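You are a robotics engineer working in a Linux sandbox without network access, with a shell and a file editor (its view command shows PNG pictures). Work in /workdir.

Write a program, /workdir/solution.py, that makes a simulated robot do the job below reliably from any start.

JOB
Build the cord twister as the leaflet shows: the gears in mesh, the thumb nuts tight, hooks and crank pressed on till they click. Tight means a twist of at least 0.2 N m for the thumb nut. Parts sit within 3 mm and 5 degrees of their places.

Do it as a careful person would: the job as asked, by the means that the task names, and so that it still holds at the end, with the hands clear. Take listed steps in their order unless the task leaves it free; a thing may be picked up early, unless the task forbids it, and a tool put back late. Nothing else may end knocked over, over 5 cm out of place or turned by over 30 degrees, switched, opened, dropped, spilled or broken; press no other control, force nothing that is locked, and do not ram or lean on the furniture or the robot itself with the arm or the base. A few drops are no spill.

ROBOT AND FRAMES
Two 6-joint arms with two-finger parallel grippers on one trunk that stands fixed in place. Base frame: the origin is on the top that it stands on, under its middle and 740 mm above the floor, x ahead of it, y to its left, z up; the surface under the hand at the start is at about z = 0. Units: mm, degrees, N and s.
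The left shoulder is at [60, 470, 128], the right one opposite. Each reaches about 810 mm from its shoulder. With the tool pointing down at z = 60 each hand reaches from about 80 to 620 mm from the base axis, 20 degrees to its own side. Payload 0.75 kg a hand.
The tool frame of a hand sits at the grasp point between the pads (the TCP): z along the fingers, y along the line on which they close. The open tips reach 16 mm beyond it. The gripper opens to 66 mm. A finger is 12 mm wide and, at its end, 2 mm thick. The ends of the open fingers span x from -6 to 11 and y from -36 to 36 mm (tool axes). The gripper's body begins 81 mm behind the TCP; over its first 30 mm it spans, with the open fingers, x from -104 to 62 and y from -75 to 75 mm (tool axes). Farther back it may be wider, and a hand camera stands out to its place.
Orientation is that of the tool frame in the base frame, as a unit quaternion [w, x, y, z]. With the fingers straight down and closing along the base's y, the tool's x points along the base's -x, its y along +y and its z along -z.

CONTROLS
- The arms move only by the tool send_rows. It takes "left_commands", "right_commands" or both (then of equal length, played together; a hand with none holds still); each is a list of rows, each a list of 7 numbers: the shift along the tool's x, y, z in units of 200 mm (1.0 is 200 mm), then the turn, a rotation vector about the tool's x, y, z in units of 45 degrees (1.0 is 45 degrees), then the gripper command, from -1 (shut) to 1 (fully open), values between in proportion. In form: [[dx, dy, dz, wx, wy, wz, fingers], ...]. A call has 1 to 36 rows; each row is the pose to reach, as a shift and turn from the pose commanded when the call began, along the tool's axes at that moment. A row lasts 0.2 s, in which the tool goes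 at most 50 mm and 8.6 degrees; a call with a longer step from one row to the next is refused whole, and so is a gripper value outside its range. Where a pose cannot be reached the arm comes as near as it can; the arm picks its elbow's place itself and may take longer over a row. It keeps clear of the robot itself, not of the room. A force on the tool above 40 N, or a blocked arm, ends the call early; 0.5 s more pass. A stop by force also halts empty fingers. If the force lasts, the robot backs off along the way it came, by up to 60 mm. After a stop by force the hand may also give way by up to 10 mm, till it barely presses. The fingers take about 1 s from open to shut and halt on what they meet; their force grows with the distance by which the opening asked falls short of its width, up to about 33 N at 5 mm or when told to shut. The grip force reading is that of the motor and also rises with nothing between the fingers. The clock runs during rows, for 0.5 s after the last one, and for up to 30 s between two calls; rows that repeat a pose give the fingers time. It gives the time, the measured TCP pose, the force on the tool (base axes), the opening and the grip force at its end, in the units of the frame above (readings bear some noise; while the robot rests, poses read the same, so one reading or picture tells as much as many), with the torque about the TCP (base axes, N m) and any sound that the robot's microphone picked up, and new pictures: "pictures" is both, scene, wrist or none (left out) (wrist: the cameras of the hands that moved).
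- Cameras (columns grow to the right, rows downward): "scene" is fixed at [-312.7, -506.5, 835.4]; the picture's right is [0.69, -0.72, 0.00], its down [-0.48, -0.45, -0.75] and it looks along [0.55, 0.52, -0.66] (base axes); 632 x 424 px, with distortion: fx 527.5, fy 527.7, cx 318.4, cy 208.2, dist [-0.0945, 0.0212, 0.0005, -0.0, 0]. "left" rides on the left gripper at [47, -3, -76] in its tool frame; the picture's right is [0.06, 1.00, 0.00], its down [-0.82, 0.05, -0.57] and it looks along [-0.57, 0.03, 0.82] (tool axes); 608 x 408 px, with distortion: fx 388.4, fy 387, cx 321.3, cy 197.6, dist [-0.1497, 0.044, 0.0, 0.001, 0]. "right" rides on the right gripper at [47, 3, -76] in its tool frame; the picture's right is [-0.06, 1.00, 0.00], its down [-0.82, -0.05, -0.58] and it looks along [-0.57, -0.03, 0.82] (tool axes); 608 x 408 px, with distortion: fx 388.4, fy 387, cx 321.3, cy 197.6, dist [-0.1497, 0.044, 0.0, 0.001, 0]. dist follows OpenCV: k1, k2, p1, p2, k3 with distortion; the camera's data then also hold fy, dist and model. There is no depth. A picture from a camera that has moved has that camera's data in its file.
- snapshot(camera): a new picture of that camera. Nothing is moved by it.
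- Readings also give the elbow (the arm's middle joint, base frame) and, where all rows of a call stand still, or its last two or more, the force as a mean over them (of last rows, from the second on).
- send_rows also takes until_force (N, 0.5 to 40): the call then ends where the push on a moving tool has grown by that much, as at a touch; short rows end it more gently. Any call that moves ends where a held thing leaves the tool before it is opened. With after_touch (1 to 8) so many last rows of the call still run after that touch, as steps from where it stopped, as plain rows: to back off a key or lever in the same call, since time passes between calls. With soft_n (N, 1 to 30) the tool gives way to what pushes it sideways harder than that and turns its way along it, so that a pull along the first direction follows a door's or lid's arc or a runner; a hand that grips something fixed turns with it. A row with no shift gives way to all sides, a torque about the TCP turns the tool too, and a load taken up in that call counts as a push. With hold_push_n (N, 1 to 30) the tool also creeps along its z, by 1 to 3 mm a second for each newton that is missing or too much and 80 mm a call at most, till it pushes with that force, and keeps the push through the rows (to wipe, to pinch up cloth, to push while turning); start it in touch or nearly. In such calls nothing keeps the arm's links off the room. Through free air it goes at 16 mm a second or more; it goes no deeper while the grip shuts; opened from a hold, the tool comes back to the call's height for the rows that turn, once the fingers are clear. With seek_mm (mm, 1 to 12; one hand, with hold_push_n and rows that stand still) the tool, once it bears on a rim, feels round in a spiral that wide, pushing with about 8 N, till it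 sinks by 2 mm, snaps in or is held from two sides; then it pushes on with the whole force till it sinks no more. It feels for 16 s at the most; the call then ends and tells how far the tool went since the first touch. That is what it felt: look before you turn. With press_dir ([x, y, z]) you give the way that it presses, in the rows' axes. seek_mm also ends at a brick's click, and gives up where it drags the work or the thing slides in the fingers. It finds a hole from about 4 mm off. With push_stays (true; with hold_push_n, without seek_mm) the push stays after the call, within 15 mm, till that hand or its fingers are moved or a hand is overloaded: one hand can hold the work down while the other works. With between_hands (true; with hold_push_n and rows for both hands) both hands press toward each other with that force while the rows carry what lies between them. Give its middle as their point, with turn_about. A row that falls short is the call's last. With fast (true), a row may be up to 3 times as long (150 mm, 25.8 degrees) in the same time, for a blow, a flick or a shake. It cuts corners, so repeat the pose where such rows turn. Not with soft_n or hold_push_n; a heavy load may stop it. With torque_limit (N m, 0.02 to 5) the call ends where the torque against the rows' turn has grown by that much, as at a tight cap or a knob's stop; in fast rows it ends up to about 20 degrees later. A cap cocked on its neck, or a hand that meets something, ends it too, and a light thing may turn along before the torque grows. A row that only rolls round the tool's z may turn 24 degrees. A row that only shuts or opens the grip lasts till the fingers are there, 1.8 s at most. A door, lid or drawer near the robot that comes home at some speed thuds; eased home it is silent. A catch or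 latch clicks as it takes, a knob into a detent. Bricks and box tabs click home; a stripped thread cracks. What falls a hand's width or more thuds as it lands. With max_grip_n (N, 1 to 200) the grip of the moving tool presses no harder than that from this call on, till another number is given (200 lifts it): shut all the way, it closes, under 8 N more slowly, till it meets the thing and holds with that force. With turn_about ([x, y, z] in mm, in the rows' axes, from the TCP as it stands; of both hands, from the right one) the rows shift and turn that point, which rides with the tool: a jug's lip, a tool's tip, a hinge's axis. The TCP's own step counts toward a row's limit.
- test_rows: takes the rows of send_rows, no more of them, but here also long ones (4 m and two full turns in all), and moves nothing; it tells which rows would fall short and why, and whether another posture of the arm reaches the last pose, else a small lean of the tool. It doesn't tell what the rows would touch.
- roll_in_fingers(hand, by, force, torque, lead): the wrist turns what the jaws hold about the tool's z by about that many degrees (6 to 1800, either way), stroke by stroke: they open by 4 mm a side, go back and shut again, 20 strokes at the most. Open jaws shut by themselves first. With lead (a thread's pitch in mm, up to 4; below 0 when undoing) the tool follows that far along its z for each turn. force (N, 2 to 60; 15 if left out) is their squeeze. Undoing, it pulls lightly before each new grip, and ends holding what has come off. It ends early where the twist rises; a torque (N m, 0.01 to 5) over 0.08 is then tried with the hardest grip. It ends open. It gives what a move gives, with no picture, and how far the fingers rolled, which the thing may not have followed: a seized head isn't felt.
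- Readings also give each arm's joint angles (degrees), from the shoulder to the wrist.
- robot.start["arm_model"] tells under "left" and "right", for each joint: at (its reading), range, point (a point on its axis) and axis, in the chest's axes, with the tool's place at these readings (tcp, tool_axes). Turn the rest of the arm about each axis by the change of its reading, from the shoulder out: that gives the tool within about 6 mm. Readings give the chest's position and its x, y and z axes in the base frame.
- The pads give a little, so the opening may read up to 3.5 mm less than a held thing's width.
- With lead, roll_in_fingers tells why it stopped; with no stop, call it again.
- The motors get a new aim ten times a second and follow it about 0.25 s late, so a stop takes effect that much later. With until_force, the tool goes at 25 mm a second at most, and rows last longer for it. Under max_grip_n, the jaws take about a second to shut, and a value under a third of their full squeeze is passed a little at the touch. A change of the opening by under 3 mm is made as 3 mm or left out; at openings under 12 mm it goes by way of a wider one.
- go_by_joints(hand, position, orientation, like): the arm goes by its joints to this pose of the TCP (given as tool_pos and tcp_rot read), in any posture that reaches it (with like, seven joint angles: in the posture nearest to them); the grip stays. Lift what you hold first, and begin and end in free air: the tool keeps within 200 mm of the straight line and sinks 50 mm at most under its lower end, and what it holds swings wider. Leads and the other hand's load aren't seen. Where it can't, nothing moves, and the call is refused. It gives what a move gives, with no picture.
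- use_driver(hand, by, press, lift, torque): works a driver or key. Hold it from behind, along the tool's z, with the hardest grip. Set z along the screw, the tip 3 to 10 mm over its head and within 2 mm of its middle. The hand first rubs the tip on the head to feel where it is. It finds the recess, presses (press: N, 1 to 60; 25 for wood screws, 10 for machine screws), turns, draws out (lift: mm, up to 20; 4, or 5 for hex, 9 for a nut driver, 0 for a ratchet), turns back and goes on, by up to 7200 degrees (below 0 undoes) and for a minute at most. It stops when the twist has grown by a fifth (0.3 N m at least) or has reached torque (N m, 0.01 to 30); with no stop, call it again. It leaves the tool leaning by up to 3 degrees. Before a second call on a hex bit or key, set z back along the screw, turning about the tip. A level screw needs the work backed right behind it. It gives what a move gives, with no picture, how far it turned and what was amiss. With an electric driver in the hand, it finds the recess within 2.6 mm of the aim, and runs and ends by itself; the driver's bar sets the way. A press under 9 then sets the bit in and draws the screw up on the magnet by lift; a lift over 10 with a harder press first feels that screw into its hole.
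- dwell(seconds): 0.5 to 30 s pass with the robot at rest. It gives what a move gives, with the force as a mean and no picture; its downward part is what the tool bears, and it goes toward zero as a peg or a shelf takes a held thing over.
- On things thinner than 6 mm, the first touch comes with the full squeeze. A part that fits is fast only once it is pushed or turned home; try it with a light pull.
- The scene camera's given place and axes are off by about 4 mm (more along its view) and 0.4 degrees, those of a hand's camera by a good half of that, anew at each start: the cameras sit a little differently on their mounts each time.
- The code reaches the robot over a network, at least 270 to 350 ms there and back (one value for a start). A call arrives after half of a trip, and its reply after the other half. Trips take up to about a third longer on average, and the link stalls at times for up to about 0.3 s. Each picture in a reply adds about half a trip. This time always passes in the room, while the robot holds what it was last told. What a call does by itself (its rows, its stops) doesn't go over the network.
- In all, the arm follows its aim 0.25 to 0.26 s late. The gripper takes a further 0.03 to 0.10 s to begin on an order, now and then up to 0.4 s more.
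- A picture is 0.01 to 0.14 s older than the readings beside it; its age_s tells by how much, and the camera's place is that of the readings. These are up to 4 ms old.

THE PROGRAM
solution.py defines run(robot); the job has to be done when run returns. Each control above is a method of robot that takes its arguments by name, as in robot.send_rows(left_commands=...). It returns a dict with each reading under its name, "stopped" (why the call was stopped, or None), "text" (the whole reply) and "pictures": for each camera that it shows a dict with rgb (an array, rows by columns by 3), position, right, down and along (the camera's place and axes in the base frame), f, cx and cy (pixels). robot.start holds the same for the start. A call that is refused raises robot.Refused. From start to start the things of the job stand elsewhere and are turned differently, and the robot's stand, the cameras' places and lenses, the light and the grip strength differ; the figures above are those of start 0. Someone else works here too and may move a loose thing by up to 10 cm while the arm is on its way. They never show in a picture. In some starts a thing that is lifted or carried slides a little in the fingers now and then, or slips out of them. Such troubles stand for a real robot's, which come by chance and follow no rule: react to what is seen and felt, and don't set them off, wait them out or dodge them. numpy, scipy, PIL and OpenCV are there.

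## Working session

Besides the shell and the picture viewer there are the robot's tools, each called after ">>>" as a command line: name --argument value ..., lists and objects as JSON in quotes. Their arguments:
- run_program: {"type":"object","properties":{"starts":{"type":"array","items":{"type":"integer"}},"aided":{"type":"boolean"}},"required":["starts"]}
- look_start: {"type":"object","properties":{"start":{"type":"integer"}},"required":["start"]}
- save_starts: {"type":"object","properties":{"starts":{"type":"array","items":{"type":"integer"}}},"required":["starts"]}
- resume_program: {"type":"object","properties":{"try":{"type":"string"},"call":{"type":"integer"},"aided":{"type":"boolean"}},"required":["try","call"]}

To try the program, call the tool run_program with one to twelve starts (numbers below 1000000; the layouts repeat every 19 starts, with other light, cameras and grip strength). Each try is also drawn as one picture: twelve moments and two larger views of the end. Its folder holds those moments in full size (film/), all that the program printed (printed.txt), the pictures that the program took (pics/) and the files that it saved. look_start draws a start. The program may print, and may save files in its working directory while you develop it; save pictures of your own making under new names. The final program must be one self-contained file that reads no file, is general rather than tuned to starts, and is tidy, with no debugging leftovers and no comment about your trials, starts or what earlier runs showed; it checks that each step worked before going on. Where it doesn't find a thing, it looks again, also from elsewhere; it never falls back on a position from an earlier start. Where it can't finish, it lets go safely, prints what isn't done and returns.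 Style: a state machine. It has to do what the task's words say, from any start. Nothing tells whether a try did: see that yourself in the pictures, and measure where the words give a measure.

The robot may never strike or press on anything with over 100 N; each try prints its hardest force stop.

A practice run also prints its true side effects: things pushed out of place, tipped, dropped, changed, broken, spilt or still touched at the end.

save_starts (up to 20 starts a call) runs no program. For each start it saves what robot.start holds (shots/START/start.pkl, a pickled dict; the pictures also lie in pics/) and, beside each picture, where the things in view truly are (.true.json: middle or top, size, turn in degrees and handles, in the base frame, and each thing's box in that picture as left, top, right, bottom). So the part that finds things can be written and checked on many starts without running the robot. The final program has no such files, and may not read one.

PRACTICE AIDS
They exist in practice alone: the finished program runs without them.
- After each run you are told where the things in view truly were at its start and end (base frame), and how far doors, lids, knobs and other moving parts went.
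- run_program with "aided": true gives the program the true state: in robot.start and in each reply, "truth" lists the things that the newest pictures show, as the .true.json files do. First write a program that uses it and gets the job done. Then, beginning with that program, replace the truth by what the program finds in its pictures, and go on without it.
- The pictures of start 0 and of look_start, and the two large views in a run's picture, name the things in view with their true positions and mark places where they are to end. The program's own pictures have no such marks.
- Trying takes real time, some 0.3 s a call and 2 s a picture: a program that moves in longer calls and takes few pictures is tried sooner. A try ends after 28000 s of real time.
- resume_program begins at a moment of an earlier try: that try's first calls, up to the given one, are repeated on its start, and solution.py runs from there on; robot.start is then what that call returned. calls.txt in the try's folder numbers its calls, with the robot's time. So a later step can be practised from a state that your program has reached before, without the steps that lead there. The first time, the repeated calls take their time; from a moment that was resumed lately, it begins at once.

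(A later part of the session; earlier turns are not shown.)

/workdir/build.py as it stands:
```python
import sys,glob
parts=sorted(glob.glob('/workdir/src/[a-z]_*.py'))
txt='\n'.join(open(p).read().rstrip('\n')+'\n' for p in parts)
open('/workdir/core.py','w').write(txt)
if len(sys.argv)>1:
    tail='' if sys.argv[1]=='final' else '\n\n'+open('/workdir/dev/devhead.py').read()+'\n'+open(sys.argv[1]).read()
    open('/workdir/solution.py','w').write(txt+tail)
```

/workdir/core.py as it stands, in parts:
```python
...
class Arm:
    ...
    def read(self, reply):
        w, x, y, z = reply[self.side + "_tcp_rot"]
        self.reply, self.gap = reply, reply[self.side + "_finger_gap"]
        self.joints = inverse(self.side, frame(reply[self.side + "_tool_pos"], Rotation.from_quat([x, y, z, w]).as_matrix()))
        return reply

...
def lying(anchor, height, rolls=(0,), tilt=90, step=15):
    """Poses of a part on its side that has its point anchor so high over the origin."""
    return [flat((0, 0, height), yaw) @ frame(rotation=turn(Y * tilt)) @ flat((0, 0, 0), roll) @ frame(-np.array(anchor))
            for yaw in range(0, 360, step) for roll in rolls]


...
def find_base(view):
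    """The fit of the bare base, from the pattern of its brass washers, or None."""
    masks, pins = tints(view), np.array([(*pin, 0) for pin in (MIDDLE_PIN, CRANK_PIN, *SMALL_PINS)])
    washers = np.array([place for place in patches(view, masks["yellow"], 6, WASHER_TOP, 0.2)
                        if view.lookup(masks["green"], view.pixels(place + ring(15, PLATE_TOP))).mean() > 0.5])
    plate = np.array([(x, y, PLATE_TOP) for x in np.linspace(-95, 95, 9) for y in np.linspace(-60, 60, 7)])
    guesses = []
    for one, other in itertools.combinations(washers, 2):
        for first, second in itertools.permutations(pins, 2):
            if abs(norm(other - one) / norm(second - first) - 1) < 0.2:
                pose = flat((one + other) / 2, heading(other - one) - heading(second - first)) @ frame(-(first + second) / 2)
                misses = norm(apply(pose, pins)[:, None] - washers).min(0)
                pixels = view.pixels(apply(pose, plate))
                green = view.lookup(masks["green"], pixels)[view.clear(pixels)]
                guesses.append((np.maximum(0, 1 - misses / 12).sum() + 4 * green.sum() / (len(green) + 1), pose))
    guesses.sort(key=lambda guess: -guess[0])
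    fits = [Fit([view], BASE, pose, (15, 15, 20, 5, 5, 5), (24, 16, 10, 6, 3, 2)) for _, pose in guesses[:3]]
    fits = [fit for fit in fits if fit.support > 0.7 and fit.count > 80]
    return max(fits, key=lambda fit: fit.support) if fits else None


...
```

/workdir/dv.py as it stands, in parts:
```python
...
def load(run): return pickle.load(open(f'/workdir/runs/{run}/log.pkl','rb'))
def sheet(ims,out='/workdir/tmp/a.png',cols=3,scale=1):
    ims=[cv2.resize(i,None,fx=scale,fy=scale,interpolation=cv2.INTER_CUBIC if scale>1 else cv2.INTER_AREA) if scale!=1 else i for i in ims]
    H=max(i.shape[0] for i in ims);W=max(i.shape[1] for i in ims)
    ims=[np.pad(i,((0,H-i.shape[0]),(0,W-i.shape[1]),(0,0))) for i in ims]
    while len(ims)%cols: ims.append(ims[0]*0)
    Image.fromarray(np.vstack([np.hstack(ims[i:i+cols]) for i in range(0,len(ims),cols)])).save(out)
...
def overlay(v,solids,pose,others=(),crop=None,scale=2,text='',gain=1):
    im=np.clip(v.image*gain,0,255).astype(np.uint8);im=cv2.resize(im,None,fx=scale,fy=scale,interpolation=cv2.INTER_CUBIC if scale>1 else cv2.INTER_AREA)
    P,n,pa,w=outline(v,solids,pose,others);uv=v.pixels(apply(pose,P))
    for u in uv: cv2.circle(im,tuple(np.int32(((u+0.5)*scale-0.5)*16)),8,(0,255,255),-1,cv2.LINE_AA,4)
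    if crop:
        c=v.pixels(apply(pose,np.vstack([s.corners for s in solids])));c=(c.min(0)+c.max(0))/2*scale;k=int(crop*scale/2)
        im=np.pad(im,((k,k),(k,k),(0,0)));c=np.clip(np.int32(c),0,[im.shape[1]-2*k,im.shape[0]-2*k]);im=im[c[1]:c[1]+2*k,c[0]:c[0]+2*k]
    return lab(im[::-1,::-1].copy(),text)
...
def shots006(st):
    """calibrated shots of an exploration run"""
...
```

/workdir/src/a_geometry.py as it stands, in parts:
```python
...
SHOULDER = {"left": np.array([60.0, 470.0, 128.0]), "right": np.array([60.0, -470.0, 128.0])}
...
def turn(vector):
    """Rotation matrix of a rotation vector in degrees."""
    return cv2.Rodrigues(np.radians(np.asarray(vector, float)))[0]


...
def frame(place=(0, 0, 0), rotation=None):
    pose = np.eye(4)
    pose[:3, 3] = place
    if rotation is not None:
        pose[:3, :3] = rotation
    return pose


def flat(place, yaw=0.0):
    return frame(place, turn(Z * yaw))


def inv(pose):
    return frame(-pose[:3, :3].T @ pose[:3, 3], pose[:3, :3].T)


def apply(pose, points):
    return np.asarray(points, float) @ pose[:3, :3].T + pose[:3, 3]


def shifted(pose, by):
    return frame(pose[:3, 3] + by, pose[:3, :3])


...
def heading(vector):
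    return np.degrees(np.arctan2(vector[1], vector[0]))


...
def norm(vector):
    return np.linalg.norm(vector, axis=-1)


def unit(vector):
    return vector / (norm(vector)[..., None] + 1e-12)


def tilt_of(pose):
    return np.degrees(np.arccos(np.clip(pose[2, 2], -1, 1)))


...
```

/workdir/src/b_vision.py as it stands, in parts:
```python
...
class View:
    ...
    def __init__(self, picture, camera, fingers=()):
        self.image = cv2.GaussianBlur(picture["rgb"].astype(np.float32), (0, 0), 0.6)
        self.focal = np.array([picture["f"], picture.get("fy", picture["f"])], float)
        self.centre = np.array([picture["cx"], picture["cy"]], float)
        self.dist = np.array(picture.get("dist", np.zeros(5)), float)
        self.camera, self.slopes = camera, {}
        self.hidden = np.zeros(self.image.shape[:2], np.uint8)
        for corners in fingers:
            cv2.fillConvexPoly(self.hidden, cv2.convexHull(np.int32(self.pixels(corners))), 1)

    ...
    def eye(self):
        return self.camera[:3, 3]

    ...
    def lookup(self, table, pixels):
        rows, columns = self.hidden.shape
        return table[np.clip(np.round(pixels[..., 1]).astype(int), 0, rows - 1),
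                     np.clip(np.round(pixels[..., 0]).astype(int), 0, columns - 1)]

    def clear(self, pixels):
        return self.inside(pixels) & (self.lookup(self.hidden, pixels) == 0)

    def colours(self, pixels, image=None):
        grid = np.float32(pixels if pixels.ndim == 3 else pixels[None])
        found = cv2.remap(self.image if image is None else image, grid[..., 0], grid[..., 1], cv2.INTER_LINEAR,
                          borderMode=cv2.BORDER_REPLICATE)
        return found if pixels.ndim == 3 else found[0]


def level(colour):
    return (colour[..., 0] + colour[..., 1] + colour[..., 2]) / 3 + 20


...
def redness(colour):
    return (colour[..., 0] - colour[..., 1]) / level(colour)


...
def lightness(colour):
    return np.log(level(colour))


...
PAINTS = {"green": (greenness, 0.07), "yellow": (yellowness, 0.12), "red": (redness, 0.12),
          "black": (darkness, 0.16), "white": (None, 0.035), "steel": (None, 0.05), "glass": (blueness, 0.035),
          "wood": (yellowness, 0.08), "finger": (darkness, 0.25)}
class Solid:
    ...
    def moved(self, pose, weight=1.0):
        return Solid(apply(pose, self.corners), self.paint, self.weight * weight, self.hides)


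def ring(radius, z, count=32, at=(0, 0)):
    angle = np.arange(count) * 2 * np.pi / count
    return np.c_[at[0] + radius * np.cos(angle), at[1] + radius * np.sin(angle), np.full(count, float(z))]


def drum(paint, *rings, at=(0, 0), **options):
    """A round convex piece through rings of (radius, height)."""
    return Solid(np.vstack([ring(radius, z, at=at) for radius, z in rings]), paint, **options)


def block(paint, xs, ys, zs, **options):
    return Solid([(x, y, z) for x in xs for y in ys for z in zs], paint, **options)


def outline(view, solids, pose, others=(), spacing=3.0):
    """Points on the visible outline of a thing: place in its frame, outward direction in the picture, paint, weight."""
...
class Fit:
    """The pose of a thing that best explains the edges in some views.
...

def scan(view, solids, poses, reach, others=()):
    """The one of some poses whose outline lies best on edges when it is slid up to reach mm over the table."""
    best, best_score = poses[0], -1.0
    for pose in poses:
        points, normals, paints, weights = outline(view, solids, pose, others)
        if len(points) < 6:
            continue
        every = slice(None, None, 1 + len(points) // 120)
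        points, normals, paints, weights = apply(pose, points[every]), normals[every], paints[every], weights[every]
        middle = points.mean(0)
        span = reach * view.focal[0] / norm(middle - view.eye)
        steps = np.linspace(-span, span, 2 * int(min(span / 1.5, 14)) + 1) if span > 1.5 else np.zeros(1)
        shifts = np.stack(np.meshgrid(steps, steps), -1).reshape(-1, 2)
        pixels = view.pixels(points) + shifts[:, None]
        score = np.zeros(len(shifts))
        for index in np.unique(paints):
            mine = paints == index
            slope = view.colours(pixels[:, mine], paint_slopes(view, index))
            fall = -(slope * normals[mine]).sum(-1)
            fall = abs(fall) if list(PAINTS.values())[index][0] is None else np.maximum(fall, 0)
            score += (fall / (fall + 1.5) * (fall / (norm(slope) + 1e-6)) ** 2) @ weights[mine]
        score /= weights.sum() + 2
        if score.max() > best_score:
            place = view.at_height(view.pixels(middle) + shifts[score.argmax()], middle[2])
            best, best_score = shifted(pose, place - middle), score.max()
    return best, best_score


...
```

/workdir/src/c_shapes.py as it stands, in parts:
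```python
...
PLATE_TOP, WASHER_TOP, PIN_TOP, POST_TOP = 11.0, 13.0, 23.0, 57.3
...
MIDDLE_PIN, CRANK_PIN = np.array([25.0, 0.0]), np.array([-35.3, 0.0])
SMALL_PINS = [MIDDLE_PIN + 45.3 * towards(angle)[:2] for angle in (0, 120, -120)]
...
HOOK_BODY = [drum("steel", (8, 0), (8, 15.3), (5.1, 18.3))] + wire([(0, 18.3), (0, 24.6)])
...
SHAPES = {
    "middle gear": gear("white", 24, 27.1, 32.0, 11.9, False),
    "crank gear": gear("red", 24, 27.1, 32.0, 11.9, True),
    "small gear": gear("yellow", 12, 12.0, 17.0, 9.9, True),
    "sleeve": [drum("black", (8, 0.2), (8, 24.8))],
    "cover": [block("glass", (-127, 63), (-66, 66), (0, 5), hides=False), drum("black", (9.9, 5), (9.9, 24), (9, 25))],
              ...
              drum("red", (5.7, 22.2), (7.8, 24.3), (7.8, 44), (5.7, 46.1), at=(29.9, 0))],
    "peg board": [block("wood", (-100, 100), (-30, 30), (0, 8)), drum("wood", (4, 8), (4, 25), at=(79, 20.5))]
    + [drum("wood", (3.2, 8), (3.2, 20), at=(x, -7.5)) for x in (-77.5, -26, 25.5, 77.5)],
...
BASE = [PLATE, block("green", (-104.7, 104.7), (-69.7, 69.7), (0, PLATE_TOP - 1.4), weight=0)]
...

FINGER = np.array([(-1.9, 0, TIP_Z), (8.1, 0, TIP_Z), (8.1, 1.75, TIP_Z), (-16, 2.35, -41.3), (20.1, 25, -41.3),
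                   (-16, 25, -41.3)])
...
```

View /workdir/tmp/a.png

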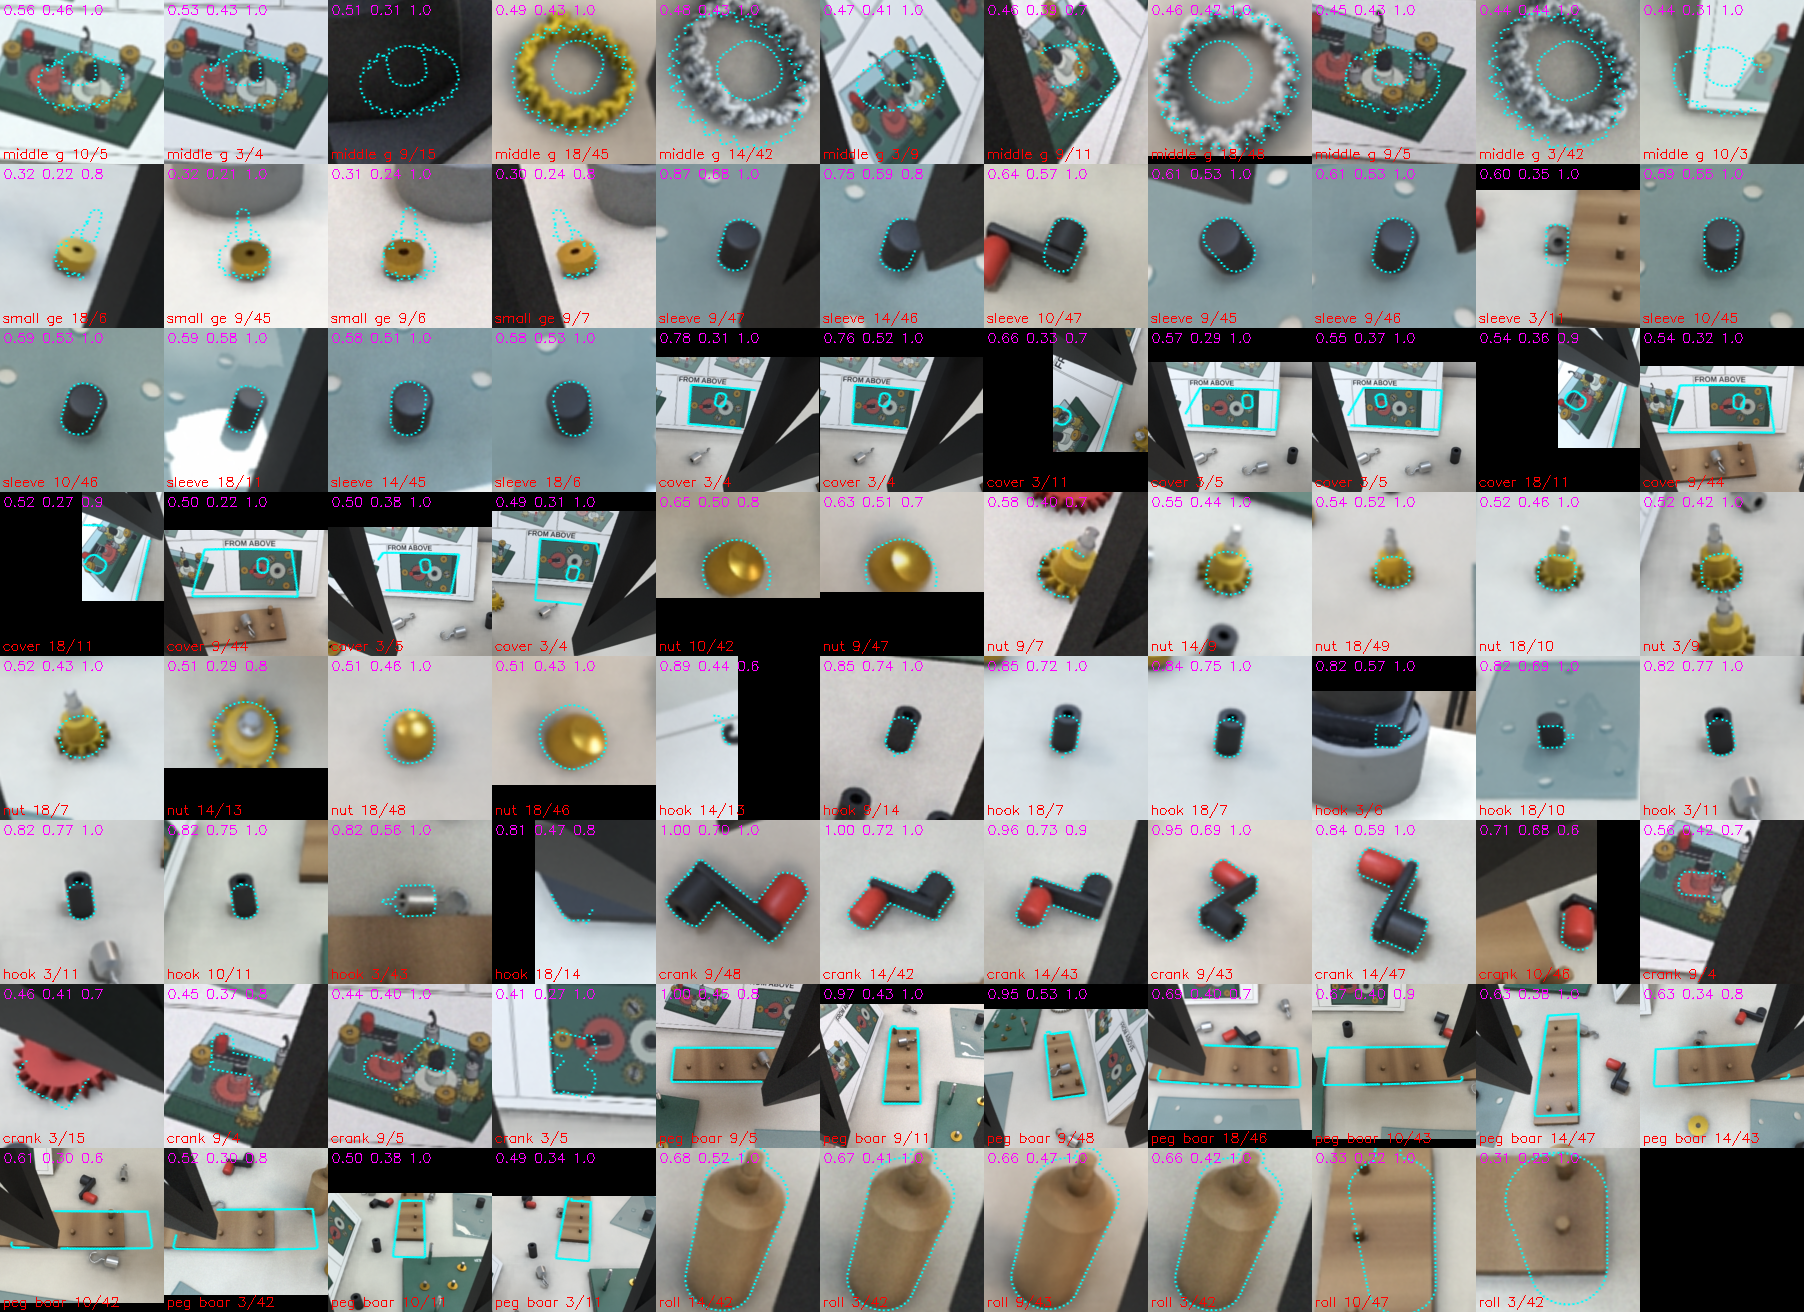

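```bash
cd /workdir && python3 - <<'E'
s=open('src/b_vision.py').read()
s=s[:s.index("def scan(")]+'''def scan(views, solids, poses, reach, others=()):
    """The one of some poses whose outline lies best on edges when it is slid up to reach mm over the table."""
    steps = np.linspace(-reach, reach, 2 * int(min(reach / 0.8, 12)) + 1)
    shifts = np.stack(np.meshgrid(steps, steps, [0.0]), -1).reshape(-1, 3)
    best, best_score = poses[0], -1.0
    for pose in poses:
        score, expected = np.zeros(len(shifts)), 4.0
        for view in views:
            points, normals, paints, weights = outline(view, solids, pose, others)
            every = slice(None, None, 1 + len(points) // 100)
            points, normals, paints, weights = apply(pose, points[every]), normals[every], paints[every], weights[every]
            pixels = view.pixels(points)
            slides = [view.pixels(points + axis) - pixels for axis in (X, Y)]
            pixels = pixels + shifts[:, None, :1] * slides[0] + shifts[:, None, 1:2] * slides[1]
            for index in np.unique(paints):
                mine = paints == index
                slope = view.colours(pixels[:, mine], paint_slopes(view, index))
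                fall = -(slope * normals[mine]).sum(-1)
                fall = abs(fall) if list(PAINTS.values())[index][0] is None else np.maximum(fall, 0)
                score += (fall / (fall + 1.5) * (fall / (norm(slope) + 1e-6)) ** 2) @ weights[mine]
            expected += weights.sum()
        if score.max() / expected > best_score:
            best, best_score = shifted(pose, shifts[score.argmax()]), score.max() / expected
    return best, best_score


def paint_slopes(view, index):
    if index not in view.cache:
        measure, least = list(PAINTS.values())[index]
        values = cv2.GaussianBlur((measure or lightness)(view.image) / least, (0, 0), 0.8)
        slopes = np.dstack([cv2.Sobel(values, cv2.CV_32F, 1, 0), cv2.Sobel(values, cv2.CV_32F, 0, 1)]) / 2
        slopes[cv2.dilate(view.hidden, np.ones((5, 5))) > 0] = 0
        slopes[[0, -1]] = slopes[:, [0, -1]] = 0
        view.cache[index] = slopes
    return view.cache[index]


def tint(view, name):
    """Mask of one of the kit's colours, or of fine grey detail."""
    if name not in view.cache:
        image, shown = view.image, view.hidden == 0
        gold, red, light = (image[..., 1] - image[..., 2]) / level(image), redness(image), lightness(image)
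        grey = cv2.erode(np.uint8((abs(red) < 0.13) & (abs(gold) < 0.15) & shown), np.ones((3, 3))) > 0
        dark = (light < np.percentile(light[shown], 75) - 0.7) & (abs(red) < 0.2) & (gold < 0.15)
        slope = np.hypot(cv2.Sobel(light, cv2.CV_32F, 1, 0), cv2.Sobel(light, cv2.CV_32F, 0, 1)) / 8
        masks = {"yellow": (gold > 0.36) & (red > -0.05) & (red < 0.5), "red": red > 0.55,
                 "green": (red < -0.15) & (gold > 0.02), "wood": (red > 0.14) & (red < 0.5) & (gold > 0.1) & (gold < 0.42),
                 "dark": dark, "busy": grey & (slope > 0.025)}
        view.cache.update({key: mask & shown for key, mask in masks.items()})
    return view.cache[name]
'''
s=s.replace("self.camera, self.slopes = camera, {}","self.camera, self.cache = camera, {}")
s=s.replace('''    def colours(self''','''    def covered(self, solids):
        """Mask of where these solids are seen."""
        mask = np.zeros_like(self.hidden)
        for solid in solids:
            ahead = solid.corners[(solid.corners - self.eye) @ self.camera[:3, 2] > 20]
            if len(ahead):
                cv2.fillConvexPoly(mask, cv2.convexHull(np.int32(np.clip(self.pixels(ahead), -5000, 5000))), 1)
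        return mask > 0

    def colours(self''')
open('src/b_vision.py','w').write(s)
s=open('src/c_shapes.py').read()
s=s.replace('''FINGER = np.array(''','''# The leaflet's origin is the middle of its foot; it leans back along x, and two green prints give it away.
LEAFLET_FACE = frame(rotation=turn(Y * 30))
LEAFLET = [block(None, (x - 12, x + 10), (y - 8, y + 113), (0, min(265, 15 + 1.73 * (x + 12))))
           for x in range(0, 170, 12) for y in range(-210, 210, 105)]
LEAFLET_PRINTS = [np.array([(-73, 16), (-176, 16), (-176, 85), (-73, 85)]), np.array([(83, 40), (-9, 18), (-32, 60), (60, 82)])]
ROBOT = [drum(None, (46, 0), (46, 45)), drum(None, (36, 0), (36, 400))]
for shoulder in SHOULDER.values():
    ROBOT += [drum(None, (112, 0), (112, 20), at=shoulder), drum(None, (62, 0), (62, 170), at=shoulder)]

FINGER = np.array(''')
open('src/c_shapes.py','w').write(s)
E
cat > src/e_things.py <<'E'

# ---------------------------------------------------------------------------
# Finding things
# ---------------------------------------------------------------------------


def standing(period=1.0, step=1.0):
    return [flat((0, 0, 0), yaw) for yaw in np.arange(0, period, step)]


def lying(anchor, height, rolls=(0,), step=15):
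    """Poses of a part on its side that has its point anchor so high over the origin."""
    return [flat((0, 0, height), yaw) @ frame(rotation=turn(Y * 90)) @ flat((0, 0, 0), roll) @ frame(-np.array(anchor))
            for yaw in range(0, 360, step) for roll in rolls]


# How a kind of thing is given away by a patch of a tint (its size, height and fill), the poses in which it may
# rest about that patch, and how much of its outline has to be seen.
Look = collections.namedtuple("Look", "tint size height fill poses support")
LOOKS = {
    "peg board": Look("wood", 40, 8, 0.3, standing(360, 4), 0.6),
    "roll": Look("wood", 12, 40, 0.45, standing(), 0.45),
    "cover": Look("dark", 5, 15, 0.35, standing(360, 3), 0.65),
    "crank gear": Look("red", 14, 9, 0.5, standing(15, 3.75), 0.6),
    "crank": Look("red", 4, 9, 0.3, lying((29.9, 0, 35), 8.5, (90, -90), 10), 0.55),
    "small gear": Look("yellow", 7, 9, 0.35, standing(30, 7.5), 0.6),
    "nut": Look("yellow", 7, 8, 0.35, standing(), 0.68),
    "sleeve": Look("dark", 5, 12, 0.35, standing(), 0.75),
    "middle gear": Look("busy", 20, 8, 0.1, standing(15, 3.75), 0.48),
    "hook": Look("busy", 6, 8, 0.15, lying((0, 0, 14), 8), 0.42),
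}
TABLE = np.stack(np.meshgrid(np.arange(-40, 680, 2.0), np.arange(-440, 700, 2.0), [0.0], indexing="ij"), -1)[:, :, 0]


class Thing:
    def __init__(self, kind, pose, score=0.0):
        self.kind, self.pose, self.score = kind, pose, score

    @property
    def solids(self):
        return [solid.moved(self.pose) for solid in SHAPES[self.kind]]

    @property
    def middle(self):
        return apply(self.pose, middle_of(self.kind))

    @property
    def upright(self):
        return tilt_of(self.pose) < 20


def corners_of(solids):
    return np.vstack([solid.corners for solid in solids])


def middle_of(kind):
    corners = corners_of(SHAPES[kind])
    return (corners.min(0) + corners.max(0)) / 2


def spread_of(pose, shift, rise, lean, spin, about=(0, 0, 0)):
    """A doubt along and about the vertical through a point of a thing, as a covariance in the thing's own axes."""
    axes = np.kron(np.eye(2), pose[:3, :3].T)
    axes[:3, 3:] = np.radians(np.cross(about, pose[:3, :3]).T)
    return axes @ np.diag(np.array([shift, shift, rise, lean, lean, spin], float) ** 2) @ axes.T


def patches(views, look, aside=None):
    """The places at which the views agree on a patch of the tint, the strongest first."""
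    places, amount, seen = TABLE + Z * look.height, np.zeros(TABLE.shape[:2], np.float32), 0.0
    for index, view in enumerate(views):
        pixels = view.pixels(places)
        weight = view.clear(pixels) * np.float32(np.clip((520 - norm(places - view.eye)) / 200, 0, 1))
        if aside:
            weight *= ~view.lookup(aside[index], pixels)
        amount, seen = amount + weight * view.lookup(tint(view, look.tint), pixels), seen + weight
    amount = cv2.GaussianBlur(amount / np.maximum(seen, 0.1), (0, 0), look.size / 2)
    peaks = (amount == cv2.dilate(amount, np.ones((9, 9)))) & (amount > look.fill)
    found = []
    for place in TABLE[peaks][np.argsort(-amount[peaks])]:
        if all(norm(place - other) > max(10, look.size) for other in found):
            found.append(place)
    return found


def best_views(views, points, count, aside=None):
    """The views that show some points best."""
    ranked = []
    for index, view in enumerate(views):
        pixels = view.pixels(points)
        shown = (view.clear(pixels) & ~view.lookup(aside[index], pixels) if aside else view.clear(pixels)).mean()
        distance = norm(points.mean(0) - view.eye)
        if shown > 0.45 and distance < 500:
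            ranked.append((shown ** 3 / (distance + 100), view))
    return [view for _, view in sorted(ranked, key=lambda entry: -entry[0])[:count]]


def hook_poses(pose):
    """A lying hook either way round, with its nose level or down and its loop at any roll."""
    body = flat(apply(pose, (0, 0, 8)), heading(pose[:, 2]))
    return [body @ flat((0, 0, rise), end) @ frame(rotation=turn(Y * tilt)) @ flat((0, 0, -8), roll) for end in (0, 180)
            for tilt, rise, rolls in ((90, 0, range(0, 360, 30)), (104, 1.7, (90, -90))) for roll in rolls]


def identify(kind, views, poses, reach, others=()):
    """The thing of this kind that best explains the views, from some poses slid by up to reach mm."""
    solids = SHAPES[kind]
    pose, _ = scan(views, HOOK_BODY if kind == "hook" else solids, poses, reach, others)
    lean = 0.5 if tilt_of(pose) < 20 else 6
    if kind == "hook" and lean > 1:
        pose = Fit(views, HOOK_BODY[:1], pose, spread_of(pose, 3, 1, 0.5, 6, (0, 0, 8)), (4, 3), others).pose
        pose, _ = scan(views, solids, hook_poses(pose), 2.5, others)
    pose = Fit(views, solids, pose, spread_of(pose, 3, 1.5, lean, 5, middle_of(kind)), (5, 3, 2), others).pose
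    fits = [Fit([view], solids, pose, (1, 1, 1, 0.5, 0.5, 0.5), (3, 2), others) for view in views]
    return Thing(kind, pose, sum(fit.support * fit.count for fit in fits) / (sum(fit.count for fit in fits) + 1))


def find_things(views, wanted, fixed, known=(), where=lambda place: True):
    """Find so many things of each kind. The fixed solids and the known things are left aside."""
    found, aside = [], [view.covered(fixed) for view in views]

    def set_aside(thing):
        solids = {"peg board": [], "cover": thing.solids[1:]}.get(thing.kind, thing.solids)
        for view, mask in zip(views, aside):
            mask |= cv2.dilate(np.uint8(view.covered(solids)), np.ones((5, 5))) > 0

    for thing in known:
        set_aside(thing)
    for kind, look in LOOKS.items():
        if not wanted.get(kind):
            continue
        boards = [thing for thing in (*known, *found) if thing.kind == "peg board"]
        candidates = []
        for place in [place for place in patches(views, look, aside) if where(place)][:8 + 2 * wanted[kind]]:
            poses = [shifted(pose, place) for pose in look.poses]
            near = [board for board in boards if np.all(abs(apply(inv(board.pose), place)[:2]) < (125, 55))]
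            if any(np.all(abs(apply(inv(board.pose), place)[:2]) < (104, 34)) for board in near) and kind != "roll":
                poses += [shifted(pose, Z * 8) for pose in poses]
            chosen = best_views(views, place + ring(2 * look.size, look.height), 3, aside)
            if chosen:
                others = [solid for board in near for solid in board.solids]
                candidates.append(identify(kind, chosen, poses, 6 + 0.6 * look.size, others))
        count = 0
        for thing in sorted(candidates, key=lambda thing: -thing.score):
            rivals = [other for other in (*known, *found) if other.kind == kind or other.kind not in ("peg board", "cover")]
            if count < wanted[kind] and thing.score > look.support and all(
                    norm(thing.middle - other.middle) > 18 for other in rivals):
                found.append(thing)
                set_aside(thing)
                count += 1
    return found


def find_base(view):
    """The fit of the bare base, from the pattern of its brass washers, or None."""
    green, pins = tint(view, "green"), np.array([(*pin, 0) for pin in (MIDDLE_PIN, CRANK_PIN, *SMALL_PINS)])
    washers = np.array([place for place in patches([view], Look("yellow", 6, WASHER_TOP, 0.2, None, None))
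                        if view.lookup(green, view.pixels(place + ring(15, PLATE_TOP))).mean() > 0.5])
    plate = np.array([(x, y, PLATE_TOP) for x in np.linspace(-95, 95, 9) for y in np.linspace(-60, 60, 7)])
    guesses = []
    for one, other in itertools.combinations(washers, 2):
        for first, second in itertools.permutations(pins, 2):
            if abs(norm(other - one) / norm(second - first) - 1) < 0.2:
                pose = flat((one + other) / 2, heading(other - one) - heading(second - first)) @ frame(-(first + second) / 2)
                misses = norm(apply(pose, pins)[:, None] - washers).min(0)
                pixels = view.pixels(apply(pose, plate))
                greens = view.lookup(green, pixels)[view.clear(pixels)]
                guesses.append((np.maximum(0, 1 - misses / 12).sum() + 4 * greens.sum() / (len(greens) + 1), pose))
    guesses.sort(key=lambda guess: -guess[0])
    fits = [Fit([view], BASE, pose, (15, 15, 20, 5, 5, 5), (24, 16, 10, 6, 3, 2)) for _, pose in guesses[:3]]
    fits = [fit for fit in fits if fit.support > 0.7 and fit.count > 80]
    return max(fits, key=lambda fit: fit.support) if fits else None


def find_leaflet(views, fixed):
    """The leaflet's pose: where the rims of its prints are green inside and not outside. None if it is not seen."""
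    marks, signs = [], []
    for corners in LEAFLET_PRINTS:
        for start, end in zip(corners, np.roll(corners, -1, 0)):
            outwards = unit(end - start)[::-1] * (-1, 1)
            for share, sign in itertools.product((0.25, 0.75), (1, -1)):
                marks.append((0, *(start + (end - start) * share - 6 * sign * outwards)))
                signs.append(sign)
    marks = apply(LEAFLET_FACE, marks)
    places = np.stack(np.meshgrid(np.arange(420, 680, 6.0), np.arange(-200, 500, 6.0), [0.0]), -1).reshape(-1, 1, 3)
    greens = [(view, tint(view, "green") & ~view.covered(fixed)) for view in views if view.camera[0, 2] > 0.35][:6]
    best, best_score = None, 0.3
    for yaw in range(-18, 19, 3):
        points, amount, seen = places + apply(flat((0, 0, 0), yaw), marks), 0.0, 0.3
        for view, green in greens:
            pixels = view.pixels(points)
            amount, seen = amount + view.lookup(green, pixels) * view.clear(pixels), seen + view.clear(pixels)
        score = np.broadcast_to(amount / seen, points.shape[:2]) @ signs / (len(signs) / 2)
        if score.max() > best_score:
            best, best_score = flat(places[score.argmax(), 0], yaw), score.max()
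    return best
E
sed -i '1i import collections' src/a_geometry.py; python3 build.py
cat > tmp/det.py <<'E'
import sys; sys.path.insert(0,'/workdir')
from dv import *
NAME={'spacer sleeve':'sleeve','thumb nut':'nut','cord hook':'hook','hand crank':'crank','cover plate':'cover','display roll':'roll'}
lay=pickle.load(open('tmp/layouts.pkl','rb'));ims=[]
for st in map(int,sys.argv[1:]):
    arms,S,B=shots006(st);t0=time.time();S=[s for s in S if s.tag in('survey','base')]
    fixed=[x.moved(B) for x in BASE]+ROBOT;Lf=find_leaflet(S,fixed);print(st,'leaflet',Lf[:2,3],heading(Lf[:,0]),time.time()-t0);fixed+=[x.moved(Lf) for x in LEAFLET]
    W={k:(5 if k in('small gear','nut','sleeve','hook') else 2) for k in LOOKS}
    T=find_things(S,W,fixed)
    for t in T:
        c=t.middle;d=min([(norm(c[:2]-x['centre'][:2]),c[2]-x['centre'][2],x['tilt']) for x in lay[st] if NAME.get(x['name'],x['name'])==t.kind]+[(999,0,0)])
        print('  ',t.kind,c.round(),'%.2f'%t.score,'d %.1f dz %.1f tilt %d/%d'%(*d,tilt_of(t.pose)))
        if t.kind in('hook','crank') or d[0]>12:
            for s in best_views(S,corners_of(t.solids),2): ims.append(overlay(s,SHAPES[t.kind],t.pose,crop=82,scale=2,text='%d %s %.2f'%(st,t.kind,t.score)))
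    print(st,time.time()-t0)
sheet(ims,f'tmp/det{sys.argv[1]}.png',cols=10)
E
export OMP_NUM_THREADS=1 OPENBLAS_NUM_THREADS=1; (python3 tmp/det.py 3 9 10 >tmp/o1 & python3 tmp/det.py 14 18 >tmp/o2; wait) 2>&1 | tail; cat tmp/o1 tmp/o2
```

```text
3 leaflet [510. 238.] 0.0 1.0763792991638184
   peg board [ 372. -136.   13.] 0.96 d 999.0 dz 0.0 tilt 0/0
   roll [ 401. -306.   47.] 0.65 d 999.0 dz 0.0 tilt 0/0
   cover [ 194. -159.   12.] 1.00 d 1.3 dz -0.5 tilt 0/0
   crank gear [214. 410.  22.] 0.96 d 3.1 dz 0.7 tilt 0/0
   crank [ 490. -182.    9.] 0.90 d 0.5 dz -0.3 tilt 90/88
   small gear [463. 242.  21.] 0.94 d 2.2 dz -0.0 tilt 0/0
   small gear [413. 537.  21.] 0.94 d 4.1 dz -0.3 tilt 0/0
   small gear [451. 305.  21.] 0.93 d 2.2 dz 0.1 tilt 0/0
   nut [389. 254.   7.] 0.93 d 2.3 dz -0.1 tilt 0/0
   nut [123.  29.   6.] 0.86 d 2.3 dz -0.7 tilt 0/0
   nut [288. 354.   8.] 0.78 d 2.4 dz 0.9 tilt 0/0
   sleeve [398. 319.  13.] 0.99 d 2.6 dz 0.2 tilt 0/0
   sleeve [286. 404.  13.] 0.99 d 3.7 dz 0.1 tilt 0/0
   sleeve [454.   5.  14.] 0.98 d 1.1 dz 0.9 tilt 0/0
   middle gear [226. 507.  11.] 0.68 d 3.9 dz -0.0 tilt 0/0
   middle gear [ 301. -394.   11.] 0.50 d 905.6 dz -0.4 tilt 0/0
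   hook [430.  65.   6.] 0.62 d 2.3 dz -1.7 tilt 90/93
   hook [ 529. -390.    8.] 0.58 d 272.7 dz 1.8 tilt 103/91
   hook [454. 148.   7.] 0.58 d 2.4 dz -1.4 tilt 88/88
   hook [ 324. -380.    8.] 0.57 d 251.3 dz 1.9 tilt 103/86
   hook [ 324. -413.    6.] 0.54 d 282.7 dz 0.4 tilt 103/105
3 31.11055827140808
9 leaflet [492.  28.] -3.0000000000000004 1.0057084560394287
   peg board [425. -11.  12.] 0.97 d 999.0 dz 0.0 tilt 0/0
   roll [ 395. -306.   47.] 0.67 d 999.0 dz 0.0 tilt 0/0
   cover [ 256. -126.   13.] 0.97 d 5.3 dz -0.5 tilt 0/0
   crank gear [ 79. 275.  22.] 0.96 d 2.7 dz 0.8 tilt 0/0
   crank [ 511. -252.    9.] 0.96 d 999.0 dz 0.0 tilt 0/90
   small gear [232. 455.  22.] 0.95 d 3.5 dz 0.8 tilt 0/0
   small gear [159. 280.  22.] 0.93 d 1.5 dz 0.6 tilt 0/0
   small gear [254. 377.  22.] 0.85 d 2.4 dz 0.9 tilt 0/0
   nut [ 99. -13.   7.] 0.92 d 3.5 dz 0.5 tilt 0/0
   nut [364. 350.   8.] 0.90 d 1.6 dz 0.6 tilt 0/0
   nut [173.  83.   8.] 0.78 d 2.8 dz 0.5 tilt 0/0
   sleeve [294. 441.  13.] 0.99 d 3.8 dz -0.2 tilt 0/0
   sleeve [338. 429.  13.] 0.96 d 3.5 dz 0.4 tilt 0/0
   sleeve [330. 508.  13.] 0.96 d 4.4 dz -0.3 tilt 0/0
   middle gear [434. 235.  12.] 0.73 d 2.6 dz 0.7 tilt 0/0
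   hook [ 423. -194.    7.] 0.66 d 5.5 dz -0.6 tilt 90/93
   hook [122. 118.   7.] 0.61 d 3.0 dz -1.5 tilt 90/90
   hook [ 214. -402.    8.] 0.60 d 299.8 dz -0.1 tilt 90/93
   hook [ 316. -411.    8.] 0.55 d 245.6 dz 0.1 tilt 90/90
   hook [ 529. -396.    9.] 0.54 d 227.8 dz 0.7 tilt 90/88
9 29.672144412994385
10 leaflet [522.  82.] 3.0000000000000004 1.1411070823669434
   peg board [ 407. -152.   12.] 0.97 d 7.2 dz -1.1 tilt 0/0
   cover [ 240. -158.   13.] 0.98 d 6.2 dz 0.1 tilt 0/0
   crank gear [252. 295.  21.] 0.95 d 9.3 dz -0.3 tilt 0/0
   crank [ 483. -195.    8.] 0.94 d 7.4 dz -1.5 tilt 90/91
   small gear [449. 343.  19.] 0.95 d 9.4 dz -1.8 tilt 0/0
   small gear [428. 263.  21.] 0.92 d 8.3 dz -0.5 tilt 0/0
   small gear [181. 242.  21.] 0.92 d 8.3 dz 0.1 tilt 0/0
   nut [62. 76.  8.] 0.90 d 8.0 dz 1.5 tilt 0/0
   nut [116. 192.   7.] 0.87 d 8.3 dz -0.2 tilt 0/0
   nut [364. 249.   7.] 0.72 d 8.7 dz -0.3 tilt 0/0
   sleeve [471. -22.  11.] 0.99 d 7.8 dz -1.6 tilt 0/0
   sleeve [484. 110.  12.] 0.99 d 7.8 dz -1.4 tilt 0/0
   sleeve [413. 197.  12.] 0.95 d 8.9 dz -1.3 tilt 0/0
   middle gear [354. 357.   9.] 0.66 d 9.0 dz -1.5 tilt 0/0
   middle gear [ 306. -445.   12.] 0.48 d 803.1 dz 0.6 tilt 0/0
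   hook [ 406. -428.    9.] 0.79 d 209.5 dz 0.7 tilt 90/91
   hook [128. -25.   6.] 0.66 d 7.1 dz -1.8 tilt 90/92
   hook [ 615. -445.    8.] 0.61 d 212.1 dz -0.1 tilt 90/92
   hook [ 358. -221.    7.] 0.61 d 7.2 dz -0.7 tilt 90/88
   hook [ 530. -258.    7.] 0.54 d 8.2 dz -1.4 tilt 90/87
10 32.032037019729614
14 leaflet [510. 208.] -3.0000000000000004 0.9340386390686035
   peg board [ 388. -144.   11.] 0.96 d 999.0 dz 0.0 tilt 0/0
   roll [ 403. -303.   47.] 0.72 d 999.0 dz 0.0 tilt 0/0
   cover [ 221. -185.   14.] 1.00 d 2.3 dz 0.5 tilt 0/0
   crank gear [416. 510.  22.] 0.95 d 2.5 dz 0.8 tilt 0/0
   crank [ 474. -176.   10.] 0.89 d 999.0 dz 0.0 tilt 0/91
   small gear [358. 292.  22.] 0.95 d 1.8 dz 0.7 tilt 0/0
   small gear [416. 380.  21.] 0.90 d 2.2 dz -0.2 tilt 0/0
   small gear [312. 487.  21.] 0.75 d 2.1 dz -0.4 tilt 0/0
   nut [240.  -1.   8.] 0.90 d 2.6 dz 1.0 tilt 0/0
   nut [175. 114.   8.] 0.76 d 1.5 dz 1.2 tilt 0/0
   sleeve [363. 358.  13.] 0.99 d 2.5 dz -0.1 tilt 0/0
   sleeve [428. 321.  13.] 0.97 d 2.8 dz 0.4 tilt 0/0
   sleeve [ 70. 219.  13.] 0.92 d 0.8 dz -0.1 tilt 0/0
   middle gear [200. 497.  11.] 0.70 d 2.1 dz -0.3 tilt 0/0
   middle gear [ 302. -394.   11.] 0.50 d 895.4 dz -0.3 tilt 0/0
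   hook [424. 290.   8.] 0.71 d 1.4 dz -0.2 tilt 90/94
   hook [106.  26.   9.] 0.62 d 2.3 dz 0.6 tilt 90/91
   hook [ 327. -379.    8.] 0.56 d 314.4 dz -0.2 tilt 111/85
   hook [575. 422.   8.] 0.51 d 201.1 dz -0.3 tilt 90/88
   hook [ 229. -395.    8.] 0.48 d 374.1 dz 0.0 tilt 111/88
14 32.32286238670349
18 leaflet [504. 154.] -3.0000000000000004 1.0047330856323242
   peg board [386.  -1.  12.] 0.93 d 5.1 dz -0.9 tilt 0/0
   roll [ 404. -208.   47.] 0.76 d 5.5 dz -1.7 tilt 0/0
   roll [374.   1.  48.] 0.62 d 207.4 dz -1.1 tilt 0/0
   cover [269. -15.  13.] 0.98 d 4.8 dz -0.2 tilt 0/0
   crank gear [308. 609.  21.] 0.91 d 7.6 dz -0.5 tilt 0/0
   crank [430. -31.  11.] 0.85 d 5.2 dz -1.3 tilt 90/92
   small gear [463. 628.  21.] 0.92 d 8.8 dz 0.2 tilt 0/0
   small gear [143.  67.  21.] 0.90 d 5.2 dz 0.3 tilt 0/0
   small gear [437. 333.  21.] 0.90 d 6.7 dz 0.4 tilt 0/0
   nut [ 59. 150.   7.] 0.97 d 4.8 dz -0.2 tilt 0/0
   nut [518. 518.   8.] 0.91 d 9.3 dz 0.6 tilt 0/0
   nut [214. 396.   8.] 0.85 d 7.0 dz 1.2 tilt 0/0
   sleeve [135. 208.  12.] 0.99 d 6.2 dz -0.6 tilt 0/0
   sleeve [451. 460.  12.] 0.98 d 7.6 dz -0.7 tilt 0/0
   sleeve [316. 470.  13.] 0.96 d 7.9 dz 0.3 tilt 0/0
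   middle gear [366. 375.  12.] 0.63 d 7.4 dz 0.5 tilt 0/0
   hook [ 228. -452.    9.] 0.81 d 433.2 dz 0.8 tilt 90/91
   hook [452.  39.   7.] 0.68 d 6.8 dz -1.2 tilt 90/89
   hook [ 493. -110.    7.] 0.62 d 6.4 dz -1.2 tilt 90/88
   hook [ 399. -320.    8.] 0.58 d 231.8 dz 0.2 tilt 90/88
   hook [ 181. -316.    7.] 0.56 d 371.9 dz -1.4 tilt 90/104
18 30.311585426330566
```

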